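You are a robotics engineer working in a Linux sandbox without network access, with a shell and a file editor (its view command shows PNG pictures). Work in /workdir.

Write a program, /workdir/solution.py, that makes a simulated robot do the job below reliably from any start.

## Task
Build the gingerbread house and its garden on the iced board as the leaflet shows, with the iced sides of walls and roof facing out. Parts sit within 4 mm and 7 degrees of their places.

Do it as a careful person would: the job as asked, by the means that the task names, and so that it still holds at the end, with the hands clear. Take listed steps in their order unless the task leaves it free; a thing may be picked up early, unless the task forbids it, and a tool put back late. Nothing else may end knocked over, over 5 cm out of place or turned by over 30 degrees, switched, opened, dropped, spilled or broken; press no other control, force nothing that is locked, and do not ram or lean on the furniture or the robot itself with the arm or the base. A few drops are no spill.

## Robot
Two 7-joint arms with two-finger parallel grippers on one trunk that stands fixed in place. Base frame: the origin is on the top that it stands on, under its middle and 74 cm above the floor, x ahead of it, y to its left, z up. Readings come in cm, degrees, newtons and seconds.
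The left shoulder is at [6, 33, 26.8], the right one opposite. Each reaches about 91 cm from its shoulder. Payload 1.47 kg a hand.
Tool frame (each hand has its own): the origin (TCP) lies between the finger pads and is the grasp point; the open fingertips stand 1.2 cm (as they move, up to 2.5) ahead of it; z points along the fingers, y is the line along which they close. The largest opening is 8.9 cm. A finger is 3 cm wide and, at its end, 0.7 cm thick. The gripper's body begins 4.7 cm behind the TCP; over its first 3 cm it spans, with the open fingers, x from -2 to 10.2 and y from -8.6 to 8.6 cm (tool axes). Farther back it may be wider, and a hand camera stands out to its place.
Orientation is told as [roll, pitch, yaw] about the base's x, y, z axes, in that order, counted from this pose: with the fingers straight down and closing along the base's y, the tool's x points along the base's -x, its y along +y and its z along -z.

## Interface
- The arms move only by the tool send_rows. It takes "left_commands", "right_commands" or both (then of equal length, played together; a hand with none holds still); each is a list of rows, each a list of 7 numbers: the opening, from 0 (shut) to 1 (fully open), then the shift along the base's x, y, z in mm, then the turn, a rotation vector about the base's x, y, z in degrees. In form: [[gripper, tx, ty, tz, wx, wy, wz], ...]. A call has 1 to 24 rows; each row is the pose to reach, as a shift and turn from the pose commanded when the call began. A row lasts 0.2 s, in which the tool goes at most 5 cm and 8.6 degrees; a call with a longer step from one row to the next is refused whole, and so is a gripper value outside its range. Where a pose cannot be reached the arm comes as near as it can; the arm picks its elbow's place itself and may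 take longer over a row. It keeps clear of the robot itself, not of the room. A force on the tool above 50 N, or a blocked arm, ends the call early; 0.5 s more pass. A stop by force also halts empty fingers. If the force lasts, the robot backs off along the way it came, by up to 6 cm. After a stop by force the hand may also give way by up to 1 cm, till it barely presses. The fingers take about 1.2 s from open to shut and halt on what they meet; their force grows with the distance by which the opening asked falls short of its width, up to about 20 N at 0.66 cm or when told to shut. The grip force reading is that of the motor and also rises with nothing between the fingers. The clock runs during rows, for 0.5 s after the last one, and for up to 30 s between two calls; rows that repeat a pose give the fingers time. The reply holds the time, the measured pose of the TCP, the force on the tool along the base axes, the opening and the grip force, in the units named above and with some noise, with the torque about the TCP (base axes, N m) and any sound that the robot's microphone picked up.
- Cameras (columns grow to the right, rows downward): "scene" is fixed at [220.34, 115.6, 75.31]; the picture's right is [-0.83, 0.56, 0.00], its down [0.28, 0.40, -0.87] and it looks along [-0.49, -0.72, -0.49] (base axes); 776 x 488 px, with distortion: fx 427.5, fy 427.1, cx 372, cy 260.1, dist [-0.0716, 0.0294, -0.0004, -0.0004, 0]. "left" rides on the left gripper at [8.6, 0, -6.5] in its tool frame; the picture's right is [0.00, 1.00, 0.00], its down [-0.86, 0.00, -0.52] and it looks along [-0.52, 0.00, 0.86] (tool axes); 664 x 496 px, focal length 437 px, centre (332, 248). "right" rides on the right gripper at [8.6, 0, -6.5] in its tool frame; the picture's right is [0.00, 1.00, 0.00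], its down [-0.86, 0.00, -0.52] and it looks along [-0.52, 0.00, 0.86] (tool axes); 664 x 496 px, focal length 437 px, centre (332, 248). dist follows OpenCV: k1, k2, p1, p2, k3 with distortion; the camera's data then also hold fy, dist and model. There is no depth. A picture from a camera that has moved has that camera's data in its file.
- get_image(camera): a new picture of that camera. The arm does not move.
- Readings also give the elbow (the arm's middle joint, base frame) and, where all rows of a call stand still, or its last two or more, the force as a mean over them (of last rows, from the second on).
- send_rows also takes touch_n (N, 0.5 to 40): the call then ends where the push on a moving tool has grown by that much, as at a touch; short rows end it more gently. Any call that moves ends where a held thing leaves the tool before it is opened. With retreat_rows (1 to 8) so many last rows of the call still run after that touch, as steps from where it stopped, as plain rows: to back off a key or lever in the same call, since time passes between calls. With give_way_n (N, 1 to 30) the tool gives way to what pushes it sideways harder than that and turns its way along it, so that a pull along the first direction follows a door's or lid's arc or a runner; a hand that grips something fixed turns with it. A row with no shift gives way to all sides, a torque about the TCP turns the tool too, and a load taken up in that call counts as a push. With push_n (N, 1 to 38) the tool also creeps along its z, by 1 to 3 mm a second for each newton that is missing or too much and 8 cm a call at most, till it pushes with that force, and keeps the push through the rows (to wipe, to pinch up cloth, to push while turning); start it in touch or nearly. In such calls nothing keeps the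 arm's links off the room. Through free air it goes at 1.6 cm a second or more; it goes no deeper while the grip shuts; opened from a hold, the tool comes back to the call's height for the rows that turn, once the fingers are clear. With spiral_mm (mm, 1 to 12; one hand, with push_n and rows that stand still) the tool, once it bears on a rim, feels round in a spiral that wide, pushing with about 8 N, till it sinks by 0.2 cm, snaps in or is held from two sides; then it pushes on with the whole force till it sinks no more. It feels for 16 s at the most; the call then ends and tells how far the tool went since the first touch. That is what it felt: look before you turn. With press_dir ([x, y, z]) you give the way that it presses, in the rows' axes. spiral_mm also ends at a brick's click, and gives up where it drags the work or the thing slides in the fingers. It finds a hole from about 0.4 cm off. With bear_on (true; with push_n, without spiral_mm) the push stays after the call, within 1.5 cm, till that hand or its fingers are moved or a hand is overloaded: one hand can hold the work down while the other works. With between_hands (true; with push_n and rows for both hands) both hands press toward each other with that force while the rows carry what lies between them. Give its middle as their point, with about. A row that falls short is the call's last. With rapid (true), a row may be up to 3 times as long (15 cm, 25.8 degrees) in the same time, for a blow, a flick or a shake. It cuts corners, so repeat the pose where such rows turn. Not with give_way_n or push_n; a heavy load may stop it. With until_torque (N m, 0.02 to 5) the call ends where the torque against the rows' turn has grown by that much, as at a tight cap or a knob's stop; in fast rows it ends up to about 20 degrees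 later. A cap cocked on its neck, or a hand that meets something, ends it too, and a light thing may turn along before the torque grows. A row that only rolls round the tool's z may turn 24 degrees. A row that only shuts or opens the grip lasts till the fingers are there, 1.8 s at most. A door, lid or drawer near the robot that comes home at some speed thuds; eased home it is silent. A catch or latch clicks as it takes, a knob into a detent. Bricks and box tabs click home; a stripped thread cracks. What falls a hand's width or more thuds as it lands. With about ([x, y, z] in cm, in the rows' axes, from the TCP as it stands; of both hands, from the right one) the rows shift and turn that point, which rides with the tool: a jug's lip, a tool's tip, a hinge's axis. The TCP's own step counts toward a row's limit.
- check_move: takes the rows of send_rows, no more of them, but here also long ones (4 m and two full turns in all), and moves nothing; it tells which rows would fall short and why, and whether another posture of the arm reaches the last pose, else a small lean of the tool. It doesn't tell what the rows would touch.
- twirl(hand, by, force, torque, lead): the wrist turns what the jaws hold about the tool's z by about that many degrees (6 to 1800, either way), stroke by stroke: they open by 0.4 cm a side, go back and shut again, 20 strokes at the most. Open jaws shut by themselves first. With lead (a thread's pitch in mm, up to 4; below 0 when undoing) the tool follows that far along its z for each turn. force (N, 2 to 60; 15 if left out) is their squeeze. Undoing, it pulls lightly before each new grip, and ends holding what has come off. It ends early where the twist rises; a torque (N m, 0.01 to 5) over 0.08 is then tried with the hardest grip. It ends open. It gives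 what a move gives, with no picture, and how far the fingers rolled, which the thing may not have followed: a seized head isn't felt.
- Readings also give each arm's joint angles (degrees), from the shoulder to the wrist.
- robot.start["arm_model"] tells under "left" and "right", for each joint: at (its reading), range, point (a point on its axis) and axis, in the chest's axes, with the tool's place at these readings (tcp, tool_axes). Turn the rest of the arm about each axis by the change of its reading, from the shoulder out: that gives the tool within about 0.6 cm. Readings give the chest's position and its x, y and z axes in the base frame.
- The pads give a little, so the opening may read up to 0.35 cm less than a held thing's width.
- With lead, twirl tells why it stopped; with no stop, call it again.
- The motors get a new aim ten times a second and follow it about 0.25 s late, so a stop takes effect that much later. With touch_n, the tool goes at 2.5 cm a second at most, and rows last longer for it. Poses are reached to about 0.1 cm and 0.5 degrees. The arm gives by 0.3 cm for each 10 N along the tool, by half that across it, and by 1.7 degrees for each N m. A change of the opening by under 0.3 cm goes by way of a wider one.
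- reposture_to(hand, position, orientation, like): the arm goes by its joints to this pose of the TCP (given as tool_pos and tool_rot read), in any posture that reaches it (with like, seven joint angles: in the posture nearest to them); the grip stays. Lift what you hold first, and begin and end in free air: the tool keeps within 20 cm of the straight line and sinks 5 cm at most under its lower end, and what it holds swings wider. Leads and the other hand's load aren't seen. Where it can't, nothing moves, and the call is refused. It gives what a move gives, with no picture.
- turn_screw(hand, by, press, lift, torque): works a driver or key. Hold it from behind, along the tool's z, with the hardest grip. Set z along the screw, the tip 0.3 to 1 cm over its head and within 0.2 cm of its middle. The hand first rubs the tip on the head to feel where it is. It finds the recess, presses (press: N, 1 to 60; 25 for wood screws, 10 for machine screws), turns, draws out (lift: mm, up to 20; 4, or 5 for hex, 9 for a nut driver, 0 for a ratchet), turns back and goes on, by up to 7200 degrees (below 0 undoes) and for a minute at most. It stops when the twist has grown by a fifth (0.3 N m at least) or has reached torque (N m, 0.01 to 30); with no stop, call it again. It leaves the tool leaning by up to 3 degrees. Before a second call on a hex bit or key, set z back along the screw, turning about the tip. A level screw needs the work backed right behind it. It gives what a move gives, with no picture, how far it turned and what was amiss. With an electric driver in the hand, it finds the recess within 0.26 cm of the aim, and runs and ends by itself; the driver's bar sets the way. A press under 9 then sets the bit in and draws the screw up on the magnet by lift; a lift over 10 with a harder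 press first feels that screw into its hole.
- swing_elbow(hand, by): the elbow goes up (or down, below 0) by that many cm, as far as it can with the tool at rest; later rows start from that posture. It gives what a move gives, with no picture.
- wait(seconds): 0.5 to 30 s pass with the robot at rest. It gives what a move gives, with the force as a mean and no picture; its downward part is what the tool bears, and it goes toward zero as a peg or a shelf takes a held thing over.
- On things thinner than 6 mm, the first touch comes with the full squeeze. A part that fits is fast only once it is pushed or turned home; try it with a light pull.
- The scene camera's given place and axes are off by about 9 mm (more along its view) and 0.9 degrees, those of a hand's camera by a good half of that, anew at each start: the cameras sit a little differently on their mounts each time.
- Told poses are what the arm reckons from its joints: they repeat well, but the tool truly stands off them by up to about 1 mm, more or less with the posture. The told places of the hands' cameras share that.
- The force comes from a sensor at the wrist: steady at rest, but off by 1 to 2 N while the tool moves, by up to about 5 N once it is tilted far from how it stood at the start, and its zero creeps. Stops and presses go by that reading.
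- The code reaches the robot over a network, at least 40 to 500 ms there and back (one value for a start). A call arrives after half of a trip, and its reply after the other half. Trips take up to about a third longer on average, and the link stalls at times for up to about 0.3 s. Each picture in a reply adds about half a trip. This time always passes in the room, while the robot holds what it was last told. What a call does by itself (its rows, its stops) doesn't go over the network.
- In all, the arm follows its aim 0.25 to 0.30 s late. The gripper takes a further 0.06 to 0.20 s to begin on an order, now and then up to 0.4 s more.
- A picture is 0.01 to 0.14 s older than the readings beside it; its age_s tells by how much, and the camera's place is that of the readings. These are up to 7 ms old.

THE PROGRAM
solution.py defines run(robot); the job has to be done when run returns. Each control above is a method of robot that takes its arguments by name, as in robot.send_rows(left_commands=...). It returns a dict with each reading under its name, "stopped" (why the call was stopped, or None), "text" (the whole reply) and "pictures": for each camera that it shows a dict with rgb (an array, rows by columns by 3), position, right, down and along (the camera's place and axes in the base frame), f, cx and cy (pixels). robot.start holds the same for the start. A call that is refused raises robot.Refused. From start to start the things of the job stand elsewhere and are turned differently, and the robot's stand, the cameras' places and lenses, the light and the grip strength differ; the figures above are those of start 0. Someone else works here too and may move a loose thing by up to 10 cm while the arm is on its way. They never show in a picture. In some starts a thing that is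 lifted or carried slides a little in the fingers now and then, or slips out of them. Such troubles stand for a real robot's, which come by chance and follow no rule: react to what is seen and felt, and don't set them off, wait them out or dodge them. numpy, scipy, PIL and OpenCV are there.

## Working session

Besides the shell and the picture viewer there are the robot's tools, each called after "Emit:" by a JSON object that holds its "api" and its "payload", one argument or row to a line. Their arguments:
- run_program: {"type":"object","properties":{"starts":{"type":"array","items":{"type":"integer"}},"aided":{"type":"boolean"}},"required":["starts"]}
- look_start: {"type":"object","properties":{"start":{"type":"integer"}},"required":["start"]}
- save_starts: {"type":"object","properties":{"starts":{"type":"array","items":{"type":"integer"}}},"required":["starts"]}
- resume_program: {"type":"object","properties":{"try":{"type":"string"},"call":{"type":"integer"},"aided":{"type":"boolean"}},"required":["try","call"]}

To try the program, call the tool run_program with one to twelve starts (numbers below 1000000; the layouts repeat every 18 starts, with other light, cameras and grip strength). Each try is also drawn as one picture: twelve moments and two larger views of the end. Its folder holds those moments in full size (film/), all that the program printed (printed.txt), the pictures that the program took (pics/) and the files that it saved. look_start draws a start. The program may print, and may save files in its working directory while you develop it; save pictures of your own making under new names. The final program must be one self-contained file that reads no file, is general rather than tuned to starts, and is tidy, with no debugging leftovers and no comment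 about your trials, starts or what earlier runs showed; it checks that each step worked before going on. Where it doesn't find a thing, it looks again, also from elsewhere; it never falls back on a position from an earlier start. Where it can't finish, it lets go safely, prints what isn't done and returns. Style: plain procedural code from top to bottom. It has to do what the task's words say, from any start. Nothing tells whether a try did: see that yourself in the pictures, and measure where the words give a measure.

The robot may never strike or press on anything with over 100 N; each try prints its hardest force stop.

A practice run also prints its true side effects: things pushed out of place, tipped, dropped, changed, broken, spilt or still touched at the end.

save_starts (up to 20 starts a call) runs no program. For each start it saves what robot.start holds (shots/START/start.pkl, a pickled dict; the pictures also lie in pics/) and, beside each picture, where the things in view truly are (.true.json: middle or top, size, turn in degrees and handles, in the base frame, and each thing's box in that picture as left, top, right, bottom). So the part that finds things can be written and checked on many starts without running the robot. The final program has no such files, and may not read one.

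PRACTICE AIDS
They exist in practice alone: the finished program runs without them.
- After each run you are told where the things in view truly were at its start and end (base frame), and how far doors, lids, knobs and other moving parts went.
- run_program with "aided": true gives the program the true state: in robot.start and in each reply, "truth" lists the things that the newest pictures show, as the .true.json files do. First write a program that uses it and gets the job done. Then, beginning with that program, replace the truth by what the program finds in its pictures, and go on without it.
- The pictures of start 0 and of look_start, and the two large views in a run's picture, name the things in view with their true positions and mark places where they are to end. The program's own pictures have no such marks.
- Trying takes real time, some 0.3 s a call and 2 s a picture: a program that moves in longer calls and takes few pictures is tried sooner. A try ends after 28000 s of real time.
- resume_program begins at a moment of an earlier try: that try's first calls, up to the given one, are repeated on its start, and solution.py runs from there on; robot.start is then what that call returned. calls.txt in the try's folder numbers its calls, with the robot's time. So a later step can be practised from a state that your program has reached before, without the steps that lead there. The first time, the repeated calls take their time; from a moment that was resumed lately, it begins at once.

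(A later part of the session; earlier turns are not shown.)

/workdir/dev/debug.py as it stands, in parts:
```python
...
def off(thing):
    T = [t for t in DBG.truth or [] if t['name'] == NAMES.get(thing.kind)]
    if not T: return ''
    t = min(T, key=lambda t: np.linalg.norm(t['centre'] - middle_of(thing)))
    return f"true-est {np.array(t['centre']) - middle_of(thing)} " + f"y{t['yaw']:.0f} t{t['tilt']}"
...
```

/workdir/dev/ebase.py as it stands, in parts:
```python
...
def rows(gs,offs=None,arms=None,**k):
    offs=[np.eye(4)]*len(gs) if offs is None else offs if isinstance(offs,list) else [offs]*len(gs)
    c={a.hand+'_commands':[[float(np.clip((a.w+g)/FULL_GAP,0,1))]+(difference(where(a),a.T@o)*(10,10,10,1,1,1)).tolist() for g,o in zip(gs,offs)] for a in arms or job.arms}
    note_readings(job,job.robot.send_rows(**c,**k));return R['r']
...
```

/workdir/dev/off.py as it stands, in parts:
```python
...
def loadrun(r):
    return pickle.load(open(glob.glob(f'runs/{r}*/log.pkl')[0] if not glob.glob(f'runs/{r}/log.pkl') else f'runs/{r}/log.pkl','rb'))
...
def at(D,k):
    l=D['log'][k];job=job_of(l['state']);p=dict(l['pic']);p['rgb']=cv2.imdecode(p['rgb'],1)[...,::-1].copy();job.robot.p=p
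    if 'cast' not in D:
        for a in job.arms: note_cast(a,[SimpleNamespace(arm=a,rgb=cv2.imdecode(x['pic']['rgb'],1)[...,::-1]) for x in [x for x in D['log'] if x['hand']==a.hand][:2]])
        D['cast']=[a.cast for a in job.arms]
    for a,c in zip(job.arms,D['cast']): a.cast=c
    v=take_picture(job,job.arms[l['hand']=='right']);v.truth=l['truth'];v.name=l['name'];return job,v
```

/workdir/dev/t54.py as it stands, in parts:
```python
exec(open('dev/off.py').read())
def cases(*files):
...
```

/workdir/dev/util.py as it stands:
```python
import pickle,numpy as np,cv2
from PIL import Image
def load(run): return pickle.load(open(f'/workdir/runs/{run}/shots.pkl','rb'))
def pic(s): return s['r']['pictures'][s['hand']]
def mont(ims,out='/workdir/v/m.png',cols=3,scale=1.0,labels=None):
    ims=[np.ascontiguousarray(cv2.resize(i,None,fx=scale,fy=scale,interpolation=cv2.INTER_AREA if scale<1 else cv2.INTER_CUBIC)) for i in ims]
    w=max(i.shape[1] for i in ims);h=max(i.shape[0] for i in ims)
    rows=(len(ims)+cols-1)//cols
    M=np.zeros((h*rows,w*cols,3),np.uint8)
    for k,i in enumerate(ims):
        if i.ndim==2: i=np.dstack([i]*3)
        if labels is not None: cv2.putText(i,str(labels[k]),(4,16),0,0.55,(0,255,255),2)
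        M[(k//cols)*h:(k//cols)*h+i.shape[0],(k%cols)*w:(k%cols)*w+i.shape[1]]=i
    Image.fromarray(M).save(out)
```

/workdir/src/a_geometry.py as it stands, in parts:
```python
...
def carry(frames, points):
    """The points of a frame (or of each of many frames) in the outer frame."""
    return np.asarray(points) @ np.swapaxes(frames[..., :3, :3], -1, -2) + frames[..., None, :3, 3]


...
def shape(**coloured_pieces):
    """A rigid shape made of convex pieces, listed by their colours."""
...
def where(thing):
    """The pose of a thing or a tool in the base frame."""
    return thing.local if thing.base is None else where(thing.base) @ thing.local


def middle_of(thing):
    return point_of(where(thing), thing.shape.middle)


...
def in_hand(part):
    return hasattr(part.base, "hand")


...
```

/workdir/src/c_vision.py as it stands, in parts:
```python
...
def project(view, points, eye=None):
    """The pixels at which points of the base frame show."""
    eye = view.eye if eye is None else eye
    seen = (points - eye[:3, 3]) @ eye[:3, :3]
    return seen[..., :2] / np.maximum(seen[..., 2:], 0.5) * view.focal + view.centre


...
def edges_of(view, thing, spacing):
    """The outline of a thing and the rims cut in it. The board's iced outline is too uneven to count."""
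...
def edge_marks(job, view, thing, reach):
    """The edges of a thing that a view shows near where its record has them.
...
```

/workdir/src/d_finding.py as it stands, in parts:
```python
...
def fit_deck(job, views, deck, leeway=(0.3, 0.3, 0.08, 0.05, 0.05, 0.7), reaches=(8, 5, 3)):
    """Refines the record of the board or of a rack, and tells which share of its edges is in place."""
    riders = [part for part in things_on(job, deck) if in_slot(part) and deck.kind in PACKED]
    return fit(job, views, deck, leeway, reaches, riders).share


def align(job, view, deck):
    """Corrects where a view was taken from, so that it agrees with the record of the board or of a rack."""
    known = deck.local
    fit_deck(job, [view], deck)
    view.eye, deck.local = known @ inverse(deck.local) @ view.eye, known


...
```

```bash
cd /workdir && for r in 033_start56 037_start84; do echo == $r; awk '/FILL door/{f=1;next} f{print} /FILL left roof/{exit}' runs/$r/log.txt | cut -c1-170; grep "agree inspect" runs/$r/log.txt | cut -c20-100 | head -8; done; cat src/e_planning.py
```

```text
== 033_start56
[267 456s/741 p57] next_move ===== left roof left roof right w 0.70 0.00 0.20 1.01 gap 2.10 2.10 hover 2.20
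[272 466s/755 p58]   fit fit_deck house rack [58] 348/409 [-0.   -0.15 -0.06  0.12 -0.17 -0.02] 
[272 466s/755 p58]   agree still_there roof [58] 136/140
[276 473s/763 p58] line_up [-0.27]
[290 490s/786 p58]   grip True calls 15 0.73 0.63 2.90 | 0 0 0 2 3
[291 492s/789 p58] take True 3.00 
[296 508s/824 p60]   fit fit_deck board [60] 20/20 [-0.05 -0.06  0.    0.   -0.    0.06] 
[296 508s/824 p60]   fit fit_deck board [59] 139/148 [ 0.09  0.05 -0.04 -0.01  0.01  0.  ] 
[296 508s/824 p60]   hold [60, 59] 16/55 2/46 [-0.22 -0.01  0.81] 
[299 512s/831 p60] line_up [-2.61 -0.37]
[300 516s/837 p60]     stop send_rows right [41.9, -7.74, 12.01] [-0.1, -0.2, 0.7] 0.73 2.40 stopped in row 17 (right hand): touch 
[300 516s/837 p60] push_home True [-0.01 -0.    0.04]
[302 516s/840 p62]   fit fit_deck board [61] 8/8 [-0.01 -0.   -0.   -0.   -0.   -0.04] 
[302 516s/840 p62]   fit fit_deck board [62] 144/152 [ 0.08  0.04 -0.03 -0.    0.    0.03] 
[302 516s/840 p62]   hold [61, 62] 36/53 11/35 [0.49 0.03 0.85] 
[305 519s/846 p64]   fit fit_deck board [63] 20/20 [ 0.03 -0.02 -0.    0.   -0.   -0.03] 
[305 519s/846 p64]   fit fit_deck board [64] 140/151 [ 0.05  0.06 -0.03 -0.    0.    0.04] 
[305 519s/847 p64]   hold [63, 64] 19/55 7/45 [-0.1  -0.08  0.66] 
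[308 523s/853 p64] line_up [-1.84 -0.9 ]
[309 527s/860 p64]     stop send_rows right [42.09, -7.81, 11.86] [0.1, 0.1, 0.9] 0.73 3.10 stopped in row 17 (right hand): touch 
[309 527s/860 p64] push_home True [ 0.01 -0.03 -0.02]
[316 536s/871 p66] put True  cpu 10.6
[316 536s/871 p66]   fit fit_deck board [65] 5/9 [ 0.    0.   -0.   -0.   -0.   -0.04] 
[316 536s/871 p66]   fit fit_deck board [66] 147/152 [ 0.05  0.06 -0.03 -0.    0.    0.06] 
[316 536s/871 p66]   fit seen_at roof [65, 66] 101/124 [ 0.49 -0.08 -0.13  0.26 -1.17  1.62] 
[320 543s/882 p68]   fit fit_deck board [67] 108/108 [ 0.03 -0.03 -0.    0.   -0.   -0.02] 
[320 543s/882 p68]   fit fit_deck board [68] 104/104 [ 0.01 -0.02  0.01 -0.    0.   -0.05] 
[320 543s/883 p68]   fit seen_at roof [67, 68] 125/154 [ 0.62 -0.06 -0.08  0.48 -0.46  0.61] 
[320 543s/885 p68]   agree settle roof [67, 68] 130/154
[320 543s/885 p68] pin_down roof False [ 42.32 -10.52   9.41] [-0.    0.76  0.65]  cpu 2.7
[320 543s/885 p68] sits_right True  cpu 4.8
[320 543s/885 p68] FILL left roof True
16]   agree inspect back gable [215, 216] 9/9
16]   agree inspect front gable [215, 216] 35/40
16]   agree inspect wall [215, 216] 0/0
16]   agree inspect wall [215, 216] 0/0
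16]   agree inspect roof [215, 216] 13/48
18]   agree inspect roof [215, 216] 65/70
18]   agree inspect door [215, 216] 18/19
18]   agree inspect tree foot [215, 216] 29/36
== 037_start84
[273 409s/675 p57] next_move ===== left roof left roof right w 0.70 0.50 0.70 1.68 gap 2.10 2.10 hover 2.20
[278 418s/687 p58]   fit fit_deck house rack [58] 300/369 [ 0.02 -0.18 -0.05  0.05 -0.13  0.06] 
[278 418s/687 p58]   agree still_there roof [58] 86/91
[289 431s/698 p58] line_up [-3.54]
[303 446s/719 p58]   grip True calls 22 0.67 0.63 3.10 | 0 0 0 2 3
[304 448s/722 p58] take True 3.00 
[309 462s/748 p60]   fit fit_deck board [60] 20/20 [-0.03  0.17 -0.02  0.   -0.    0.16] 
[309 462s/748 p60]   fit fit_deck board [59] 146/153 [ 0.09 -0.16 -0.03 -0.01 -0.01 -0.16] 
[309 462s/749 p60]   hold [60, 59] 15/64 0/45 [-0.14  0.01  0.32] 
[315 468s/756 p60] line_up [2.   3.16]
[316 472s/762 p60]     stop send_rows right [38.95, -6.46, 12.42] [0.3, 0.0, 0.6] 0.72 2.20 stopped in row 16 (right hand): touch 
[316 472s/762 p60] push_home True [ 0.03 -0.01  0.07]
[318 472s/764 p62]   fit fit_deck board [61] 8/8 [-0.   -0.   -0.01 -0.   -0.   -0.05] 
[318 472s/764 p62]   fit fit_deck board [62] 129/151 [ 0.06 -0.12 -0.04 -0.   -0.   -0.11] 
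[318 472s/765 p62]   hold [61, 62] 21/46 4/34 [0.19 0.02 0.75] 
[325 481s/774 p64] put True  cpu 8.5
[325 481s/774 p64]   fit fit_deck board [63] 0/4 [0. 0. 0. 0. 0. 0.] 
[325 481s/774 p64]   fit fit_deck board [64] 146/151 [ 0.06 -0.12 -0.04 -0.   -0.   -0.12] 
[325 481s/774 p64]   fit seen_at roof [63, 64] 94/131 [ 0.39 -0.03 -0.02  0.21 -0.69  0.84] 
[325 481s/774 p64] sits_right True 
[325 481s/774 p64] FILL left roof True
1]   agree inspect back gable [170, 171] 9/9
1]   agree inspect front gable [170, 171] 33/39
1]   agree inspect wall [170, 171] 0/0
1]   agree inspect wall [170, 171] 0/0
1]   agree inspect roof [170, 171] 17/48
1]   agree inspect roof [170, 171] 56/64
1]   agree inspect door [170, 171] 16/19
1]   agree inspect tree foot [170, 171] 37/42
# ---------------------------------------------------------------- planning a move

def either_way(frame, ways=2):
    return [frame @ turn(Z, yaw) for yaw in range(0, 360, 360 // ways)]


def place(name, kind, poses, lift=1.2, let_go=None, base="board"):
    """The poses that are right at a place, and those in which a part may be let go. A stopover has no name."""
    return SimpleNamespace(name=name, kind=kind, poses=poses, let_go=let_go or poses, lift=lift, base=base)


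def roof_place(name, side):
    """The roof's lower edge rests in the gables' hooks; the ridge stays raised where a finger needs room."""
    seated = shift(0, 3.6, 11.8) @ turn(Z, 90 * side) @ turn(X, PITCH - 90) @ shift(0, -0.35, -7.75)
    raised_by = [seated @ shift(0, 0.35, 0.7 * np.sin(np.radians(angle))) @ turn(X, angle) @ shift(0, -0.35)
                 for angle in (1, 13)]
    return place(name, "roof", [seated], 1.2, raised_by)


def leaflet_steps():
    sides = (("left", -1), ("right", 1))
    return [
        place("gable with the window", "back gable", [shift(0, 7.75, SLOT_FLOOR) @ turn(Z, 180)]),
        *[place(f"{name} wall", "wall", [shift(4.65 * side, 3.6, SLOT_FLOOR) @ turn(Z, 90 * side)])
          for name, side in sides],
        place("gable with the doorway", "front gable", [shift(0, -0.55, SLOT_FLOOR)]),
        place("door", "door", either_way(shift(1.8, -2.7, SLOT_FLOOR) @ turn(Z, 90))),
        *[roof_place(f"{name} roof", side) for name, side in sides],
        place("chimney", "chimney", either_way(shift(0, 3.6, 11.58))),
        *[place(f"{name} tree foot", "tree foot", either_way(shift(9.5 * side, -4.4, SLOT_FLOOR)))
          for name, side in sides],
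        *[place(f"{name} tree tip", "tree tip", either_way(shift(9.5 * side, -4.4, 1.85) @ turn(Z, 90)), 4.75)
          for name, side in sides],
        *[place(f"{name} candy cane", "cane", [shift(10.2 * side, 5.6, SLOT_FLOOR) @ turn(Z, 90 - 90 * side)])
          for name, side in sides],
        *[place(f"gumdrop {k + 1}", colour + " gumdrop", either_way(shift(3.6 * k - 5.4, -7.7, SLOT_FLOOR), 6))
          for k, colour in enumerate(("orange", "purple", "purple", "orange"))],
    ]


def holds(closing, width, points, leans, depths, cost=0.0, ahead=-Z):
    """Ways to hold a part: the tool's pose in the part's frame, the width between the fingers and a cost.

    The fingers close along an axis, lean about it from pointing ahead, and reach past a point by a depth.
    Earlier entries of the lists are the better ones.
    """
    result = []
    for (a, point), (b, lean), (c, depth) in product(enumerate(points), enumerate(leans), enumerate(depths)):
        for angle, flip in product({lean, -lean}, (1, -1)):
            along = spin(closing, angle) @ ahead
            axes = np.transpose([np.cross(flip * closing, along), flip * closing, along])
            result.append(SimpleNamespace(tool=pose(point + (depth - fingertip(width)) * along, axes), width=width,
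                                          cost=cost + 0.5 * (a + b + c)))
    return result


def hook_holds():
    """A cane by the flat of its hook, across the hook, or end to end."""
    result = holds(Y, 0.96, [(0.7, 0, 7.0)], UPRIGHT, [1.6]) + holds(X, 2.98, [(1.03, 0, 6.2)], [90], [0.38], 1.0)
    for slant, width in ((12, 8.1), (3, 8.0), (21, 8.0)):
        across, _, along = spin(Y, slant).T
        result += holds(along, width, [(0.49, 0, 4.04) + x * across for x in (0, 0.7, -0.7)], [90], [0.38], 1.5, across)
    return result


@lru_cache(maxsize=None)
def shaft_holds(roll):
    """A cane across its shaft with the fingers' ends or corners, closing at an angle to the plane of its hook."""
    result = []
    for lean, heights, cost in ((90, (4.2, 3.2, 2.1, 1.0), 0), (75, (4.2, 3.2), 0.2), (60, (3.8, 2.6), 0.6),
                                (45, (3.2, 2.0), 1.0)):
        depth = (0.38 - 1.5 * np.cos(np.radians(lean))) / np.sin(np.radians(lean))
        result += holds(spin(Z, roll) @ X, 0.96, [(0, 0, z) for z in heights], [lean], [depth], cost)
    return result


def gumdrop_holds():
    """From its tip, at a slant at which the fingers clear the ground whether it lies or stands, or from its side."""
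    slants = ((0, 2.0, 0.6, 0), (45, 0.9, -0.5, 2), (30, 0.1, -1.2, 2), (60, 1.46, -0.06, 2))
    result = [hold for closing, (lean, height, depth, cost) in product(ring(1, count=12)[:6], slants)
              for hold in holds(closing, 1.8, [(0, 0, height)], [lean], [depth], cost)]
    return (result + holds(X, 1.8, [(0, 0, z) for z in (1.3, 0.5, 2.1)], [90], [0.5], 2)
            + [hold for side in (Y, -Y) for hold in holds(Z, 2.9, [(x, 0, 1.45) for x in (0, 0.9, -0.9)],
                                                          [0], [0.6], 3, side)])


UPRIGHT = (0, 15, 30)
HOLDS = {
    "back gable": holds(Y, 0.7, [(0, 0, 10)], UPRIGHT, [2.0]),
    "front gable": holds(Y, 0.7, [(0, 0, 10)], UPRIGHT, [2.0]),
    "wall": holds(Y, 0.7, [(0, 0, 5.2)], UPRIGHT, [1.8]),
    "roof": holds(Y, 0.7, [(0, 0, 7.0)], UPRIGHT, [2.0, 1.3]),
    "door": holds(Y, 0.7, [(x, 0, 4.2) for x in (0, 0.6, -0.6)], UPRIGHT, [1.1]),
    "tree foot": holds(Y, 0.6, [(0, 0, 4.0)], UPRIGHT, [1.5]),
    "tree tip": holds(Y, 0.6, [(2.05, 0, 3.2), (-2.05, 0, 3.2)], [0], [1.5]),
    "chimney": holds(Y, 2.56, [(0, 0, 3.2)], (0, 20, 40, 60, 80), [1.2, 0.5])
    + holds(X, 3.76, [(0, 0, 3.2)], (0, 20, 40, 60, 80), [1.2, 0.5], 0.3)
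    + holds(X, 3.6, [(0, 0, 1.5)], (120, 135), [0.4, 0], 3),
    "cane": hook_holds(),
}
HOLDS["purple gumdrop"] = HOLDS["orange gumdrop"] = gumdrop_holds()


def backed_off(tool, distance):
    return tool @ shift(z=-distance)


def room_for_hand(job, part, tool, width):
    """How wide the fingers can open round a part, and the room that the hand has there, open or shut."""
    def room_at(gap, tools):
        balls = carry_balls(np.array(tools), hand_balls(round(gap, 1)))
        if (balls[:, 2] - balls[:, 3]).min() < 0.03:
            return -1.0
        return clearance(balls, things_but(job, part), table=False, enough=0.6)

    shut = room_at(width, [tool])
    for extra in (1.4, 0.9, 0.5):
        gap = min(width + extra, FULL_GAP)
        room = min(shut, room_at(gap, [tool, backed_off(tool, 2.5)])) if shut > -0.2 else shut
        if room >= min(shut, 0.2):
            break
    return gap, room


def reach(job, arm, tools, near):
    """Postures in which an arm goes straight through the poses, or None."""
    postures = [best_posture(job, arm, tools[0], near, with_other=False)]
    for tool in tools[1:]:
        options = postures_for(arm, tool)
        if postures[-1] is None or not len(options):
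            return None
        changes = np.abs(options - postures[-1]).max(1)
        postures.append(options[np.argmin(changes)])
        if changes.min() > 30 or arm_clearance(job, arm, postures[-1:], []) < 0.7:
            return None
    return postures


def hover_height(job, part, target, least):
    """How far above its target a part hangs clear of everything."""
    for height in np.arange(least + 1, 13):
        if clearance(part_balls(part, shift(z=height) @ target), things_but(job, part)) > 0.9:
            break
    return height


def ways_to_take(job, part):
    """The holds that a part offers where it is, each with the fingers' opening and the room round them."""
    if in_hand(part):
        return [(SimpleNamespace(tool=inverse(part.local), width=part.base.held_width, cost=0.0), None, 0.6)]
    offered, up = HOLDS[part.kind], where(part)[2, :3]
    if part.kind == "cane":
        offered = offered + shaft_holds(0 if up[2] > 0.9 else round(angle_about(Z, Y, up) / 15) * 15 % 180)
    ways = [(hold, *room_for_hand(job, part, where(part) @ hold.tool, hold.width))
            for hold in offered if (where(part) @ hold.tool)[2, 2] < -0.3]
    return [way for way in ways if way[2] > 0.03]


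def plan_move(job, part, spot):
    """The best way for one hand to take a part and bring it to a place, or None."""
    base, options = where(job.large[spot.base]), []
    strays = [thing for thing in things_but(job, part) if thing.kind in HOLDS and not (thing.place and spot.name)]
    targets = [(frame, hover_height(job, part, base @ frame, spot.lift)) for frame in spot.let_go
               if clearance(part_balls(part, base @ frame), strays, table=False) > 0.2]
    for (hold, gap, room), (target, hover) in product(ways_to_take(job, part), targets):
        release, room_there = room_for_hand(job, part, base @ target @ hold.tool, hold.width)
        cost = (hold.cost + 2 * sum(hold is failed for failed in part.failed_holds) + 3 * (1.2 - room - room_there)
                + min(apart(target, one)[1] for one in spot.poses) / 5)
        if room_there > 0.03:
            options.append(dict(cost=cost, hold=hold, gap=gap, release=release, target=target, hover=hover))
    best, arms = None, [part.base] if in_hand(part) else job.arms
    for option, arm in product(sorted(options, key=lambda option: option["cost"]), arms):
        if best is not None and option["cost"] + 1 > best.total:
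            break
        taking, placing = where(part) @ option["hold"].tool, base @ option["target"] @ option["hold"].tool
        first = [arm.posture] * 2 if in_hand(part) else reach(job, arm, [backed_off(taking, 6), taking], arm.posture)
        last = first and reach(job, arm, [shift(z=option["hover"] + 3) @ placing, placing], first[0])
        if last:
            total = option["cost"] + awkwardness(arm, [first[1], last[1]]).sum() / 2
            if best is None or total < best.total:
                best = SimpleNamespace(**option, total=total, arm=arm, part=part, spot=spot, first=first, last=last)
    return best


def stands(part):
    """Places where a part can stand upright for a new grip."""
    if part.kind == "cane":
        return [place(None, part.kind, either_way(shift(x, y, SLOT_FLOOR), 12), base=deck)
                for deck, holes in CANE_HOLES.items() for x, y, _ in holes]
    slots = [(rack, spot) for rack, parts in PACKED.items() for kind, *spot in parts if kind == part.kind]
    return [place(None, part.kind, either_way(pose(spot), 8 if spot[2] == DECK else 2), DECK - spot[2], base=rack)
            for rack, spot in slots or FREE_SPOTS]


def lay_bys(part):
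    """Places on the racks where a part can lie for a new grip."""
    lying = [shift(z=part.shape.high[1]) @ turn(X, side) @ pose(-part.shape.middle) for side in (90, -90)]
    return [place(None, part.kind, [way @ side for way in either_way(pose(spot), 8) for side in lying], 0, base=rack)
            for rack, spot in FREE_SPOTS]


def resting_places(part):
    return lay_bys(part) if part.kind == "cane" else stands(part)


def first_move(job, part, spots):
    return next(filter(None, (plan_move(job, part, spot) for spot in spots)), None)


def leading_to(job, part, spots, goals):
    """The places, cut down to those poses from which the part can go on to one of the goals."""
    for spot in spots:
        known, poses = (part.base, part.local), []
        for frame in spot.poses:
            part.base, part.local = job.large[spot.base], frame
            poses += [frame] * bool(first_move(job, part, goals))
        part.base, part.local = known
        if poses:
            yield place(spot.name, spot.kind, poses, spot.lift, base=spot.base)


def plan_way(job, part, goals):
    """The first move of a way to one of the goals, with up to two changes of grip; None if there is none."""
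    move = first_move(job, part, goals)
    if move is None:
        upright = list(leading_to(job, part, stands(part), goals))
        move = first_move(job, part, upright) or first_move(job, part, leading_to(job, part, lay_bys(part), upright))
    return move
```

```bash
cd /workdir && cat > dev/t56.py <<'EOF'
exec(open('dev/off.py').read())
def pair_(D,a,b):
    job,v=at(D,a);j2,v2=at(D,b);v2.arm=job.arms[v2.arm.hand=='right'];return job,[v,v2]
D=loadrun(sys.argv[1]);ks=list(map(int,sys.argv[2:]));rows=[]
for a,b in zip(ks[::2],ks[1::2]):
    job,views=pair_(D,a,b)
    part=[t for t in job.things if in_hand(t)][0]
    fit_deck(job, views[:1], job.board);align(job, views[1], job.board);ims=[]
    for v in views:
        sc=2.5 if v is views[1] else 1.62
        im=cv2.resize(v.rgb,None,fx=sc,fy=sc,interpolation=cv2.INTER_CUBIC)
        P=carry(where(part),next(edges_of(v,part,3.5)))
        for q in (project(v,P)+.5)*sc-.5:
            if abs(q).max()<5000: cv2.circle(im,tuple(np.round(q).astype(int).tolist()),1,(0,0,255),-1)
        m=edge_marks(job,v,part,6)
        for q in (m.pixels+.5)*sc-.5: cv2.circle(im,tuple(np.round(q).astype(int).tolist()),2,(0,255,0),-1)
        q=(project(v,middle_of(part))*sc).astype(int);q=np.clip(q,400,np.array(im.shape[1::-1])-400)
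        ims.append(im[q[1]-400:q[1]+400,q[0]-400:q[0]+400])
    rows.append(np.hstack(ims))
cv2.imwrite('v/m.png',np.vstack(rows)[...,::-1])
EOF
OMP_NUM_THREADS=1 python3 dev/t56.py 033_start56 60 59 61 62; for r in runs/03[367]_start*; do echo -n "${r:5}: "; awk '/FILL door/{f=1;next} f&&/ hold /{$1=$2=$3=$4=$5=$6="";printf "%s |", $0} /FILL left roof/{printf " ## "} /FILL right roof/{exit}' $r/log.txt | sed -E 's/ +/ /g'; echo; done | cut -c1-250
```

```text
033_start56:  16/55 2/46 [-0.22 -0.01 0.81] | 36/53 11/35 [0.49 0.03 0.85] | 19/55 7/45 [-0.1 -0.08 0.66] | ## 49/98 52/60 [-0.16 0.1 0.18] | 30/44 34/35 [-0.02 -0.03 -0.59] |
033_start60:  59/67 45/49 [ 0.02 -0.16 0.52] | 24/33 62/72 [ 0.02 0.02 -0.11] | ## 55/65 45/47 [-0.19 0.03 -0.77] | 17/28 15/16 [0.01 0.02 0.37] |
033_start61:  32/58 1/44 [-0.12 0.06 -0.2 ] | 47/51 3/32 [0.36 0.37 0.64] | 54/65 9/44 [0.38 0.1 0.14] | 56/67 6/44 [-0.01 0.12 -0.76] | ## 54/94 67/76 [-0.11 0.08 -0.19] | 18/39 59/63 [-0.04 -0.02 -0.18] |
033_start64: 
033_start65:  104/120 71/75 [ 0.04 -0.04 0.03] | 16/53 35/41 [ 0.02 -0.02 -0.21] | ## 59/80 57/72 [ 0.31 -0.06 0.18] | 14/45 24/29 [-0.07 0.03 -0.72] |
033_start68:  9/70 20/23 [ 0.12 -0.05 -0.07] | 11/34 13/20 [ 0.06 0.01 -0. ] | ## 50/57 82/94 [ 0.03 -0.13 -0.43] | 42/48 30/34 [ 0. -0.04 0.18] |
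033_start69:  50/80 42/62 [ 0.15 -0.11 -0.34] | 23/37 28/44 [-0.08 -0.03 -0.15] | ## 64/69 36/43 [-0.27 0.11 -0.11] | 27/30 13/17 [-0.01 0.02 -0.18] |
033_start71:  29/106 65/68 [ 0.09 -0.15 -0. ] | 8/44 85/86 [-0.04 0.03 0.11] | ## 6/77 44/57 [ 0.43 -0.15 0.21] | 6/57 22/24 [ 0.01 -0.01 -0.53] |
036_start72:  71/75 22/49 [ 0.21 -0.07 0.59] | 31/42 8/26 [0.13 0.02 0.09] | ## 30/72 47/53 [-0.31 0.08 -0.53] | 42/61 14/16 [-0.01 0.12 -0.31] |
036_start75:  59/78 12/52 [ 0.31 -0.11 0.07] | 20/44 11/29 [ 0.01 -0.02 0. ] | ## 76/80 55/63 [-0.01 0. -0.25] | 31/60 31/34 [-0.02 0.03 -0.88] |
036_start77:  55/61 19/64 [0.2 0.02 0.74] | 41/50 14/43 [0.05 0.01 0.02] | ## 62/74 54/59 [-0.34 0.08 -0.88] | 26/32 16/20 [ 0. 0.04 -0.01] |
036_start78:  68/70 36/47 [-0.02 -0.08 0.04] | 68/70 39/47 [ 0.01 -0.04 -0.07] | 38/44 56/60 [-0.04 0.01 -0.31] | ## 62/69 35/37 [-0.19 -0.01 -0.39] | 47/56 14/15 [0.04 0.01 0.26] |
036_start80:  22/68 49/93 [ 0.15 -0.1 0.01] | 22/49 27/41 [0.02 0.05 0.17] | ## 84/98 83/97 [-0.26 0.05 -0.32] | 43/56 26/36 [-0.04 0. -0.19] |
036_start81:  67/80 14/45 [ 0.23 -0.12 0.46] | 33/41 12/32 [ 0.01 0.01 -0.33] | ## 48/58 39/46 [-0.31 0.05 -0.65] | 44/54 13/14 [-0.14 0.04 -0.52] |
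036_start85:  40/97 43/51 [ 0.1 -0.06 -0.07] | 13/54 26/31 [-0.13 0.06 -0.03] | ## 56/67 64/86 [-0.18 -0.07 -0.2 ] | 27/54 30/36 [ 0.01 0.07 -0.55] |
036_start88:  6/109 67/71 [ 0.14 -0.17 0.15] | 1/57 86/90 [ 0.04 -0.02 -0.06] | ## 2/97 59/73 [ 0.28 -0.25 0.16] | 5/73 23/30 [-0. 0.05 -0.05] |
037_start73:  43/45 9/49 [-0.23 0.99 0.2 ] | 41/42 0/33 [ 0.11 -0.01 0.47] | ## 71/76 45/48 [-0.24 -0.02 -0.3 ] | 47/52 16/20 [-0.03 0.02 -0.36] |
037_start74:  10/65 13/43 [-0.01 -0.06 -0.16] | 37/50 7/30 [ 0.03 -0.05 0.57] | ## 37/39 39/45 [-0. 0.01 -0.17] | 36/39 36/46 [0.01 0. 0.16] | 31/33 24/25 [-0.01 -0. -0.06] | 31/33 20/28 [ 0.05 -0.03 -0.17] | 27/27 4/8 [ 0.06 -0.04 0.42] | 1/2 62/73 
037_start76:  58/67 12/44 [ 0.3 -0.07 0.42] | 33/45 13/32 [ 0.07 0.01 -0.15] | ## 59/92 53/57 [-0.22 0.12 0.13] | 41/56 31/34 [-0.08 0.03 -0.28] |
037_start79:  14/67 24/55 [ 0.17 -0. 0.16] | 19/48 2/21 [0.09 0. 0.78] | ## 74/98 46/62 [-0.12 0.07 -0.22] | 14/66 28/35 [-0.03 -0.01 -0.28] |
037_start82:  69/75 13/46 [0.13 0. 0.22] | 39/44 10/32 [ 0. -0.01 -0.25] | ## 50/73 58/63 [-0.25 0.05 -0.56] | 28/37 13/16 [-0.04 0.04 -0.13] |
037_start84:  15/64 0/45 [-0.14 0.01 0.32] | 21/46 4/34 [0.19 0.02 0.75] | ## 61/64 43/52 [-0.1 -0.02 -0.03] | 31/34 20/27 [-0.03 0.02 -0.3 ] |
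037_start86:  2/79 21/22 [0.34 0.02 0.15] | 11/50 11/19 [-0.3 -0.01 -0.17] | ## 97/117 76/93 [ 0.13 -0.01 -0.4 ] | 41/72 23/35 [-0.06 -0. 0.55] |
037_start87:  68/76 55/70 [-0.01 -0.05 -0.26] | 32/40 36/48 [-0.04 -0.01 -0.01] | ## 55/73 46/59 [-0.37 0.03 -0.71] | 30/55 15/15 [-0.06 0.42 -0.59] | 44/74 45/61 [ 0.01 -0. -0.01] |
```

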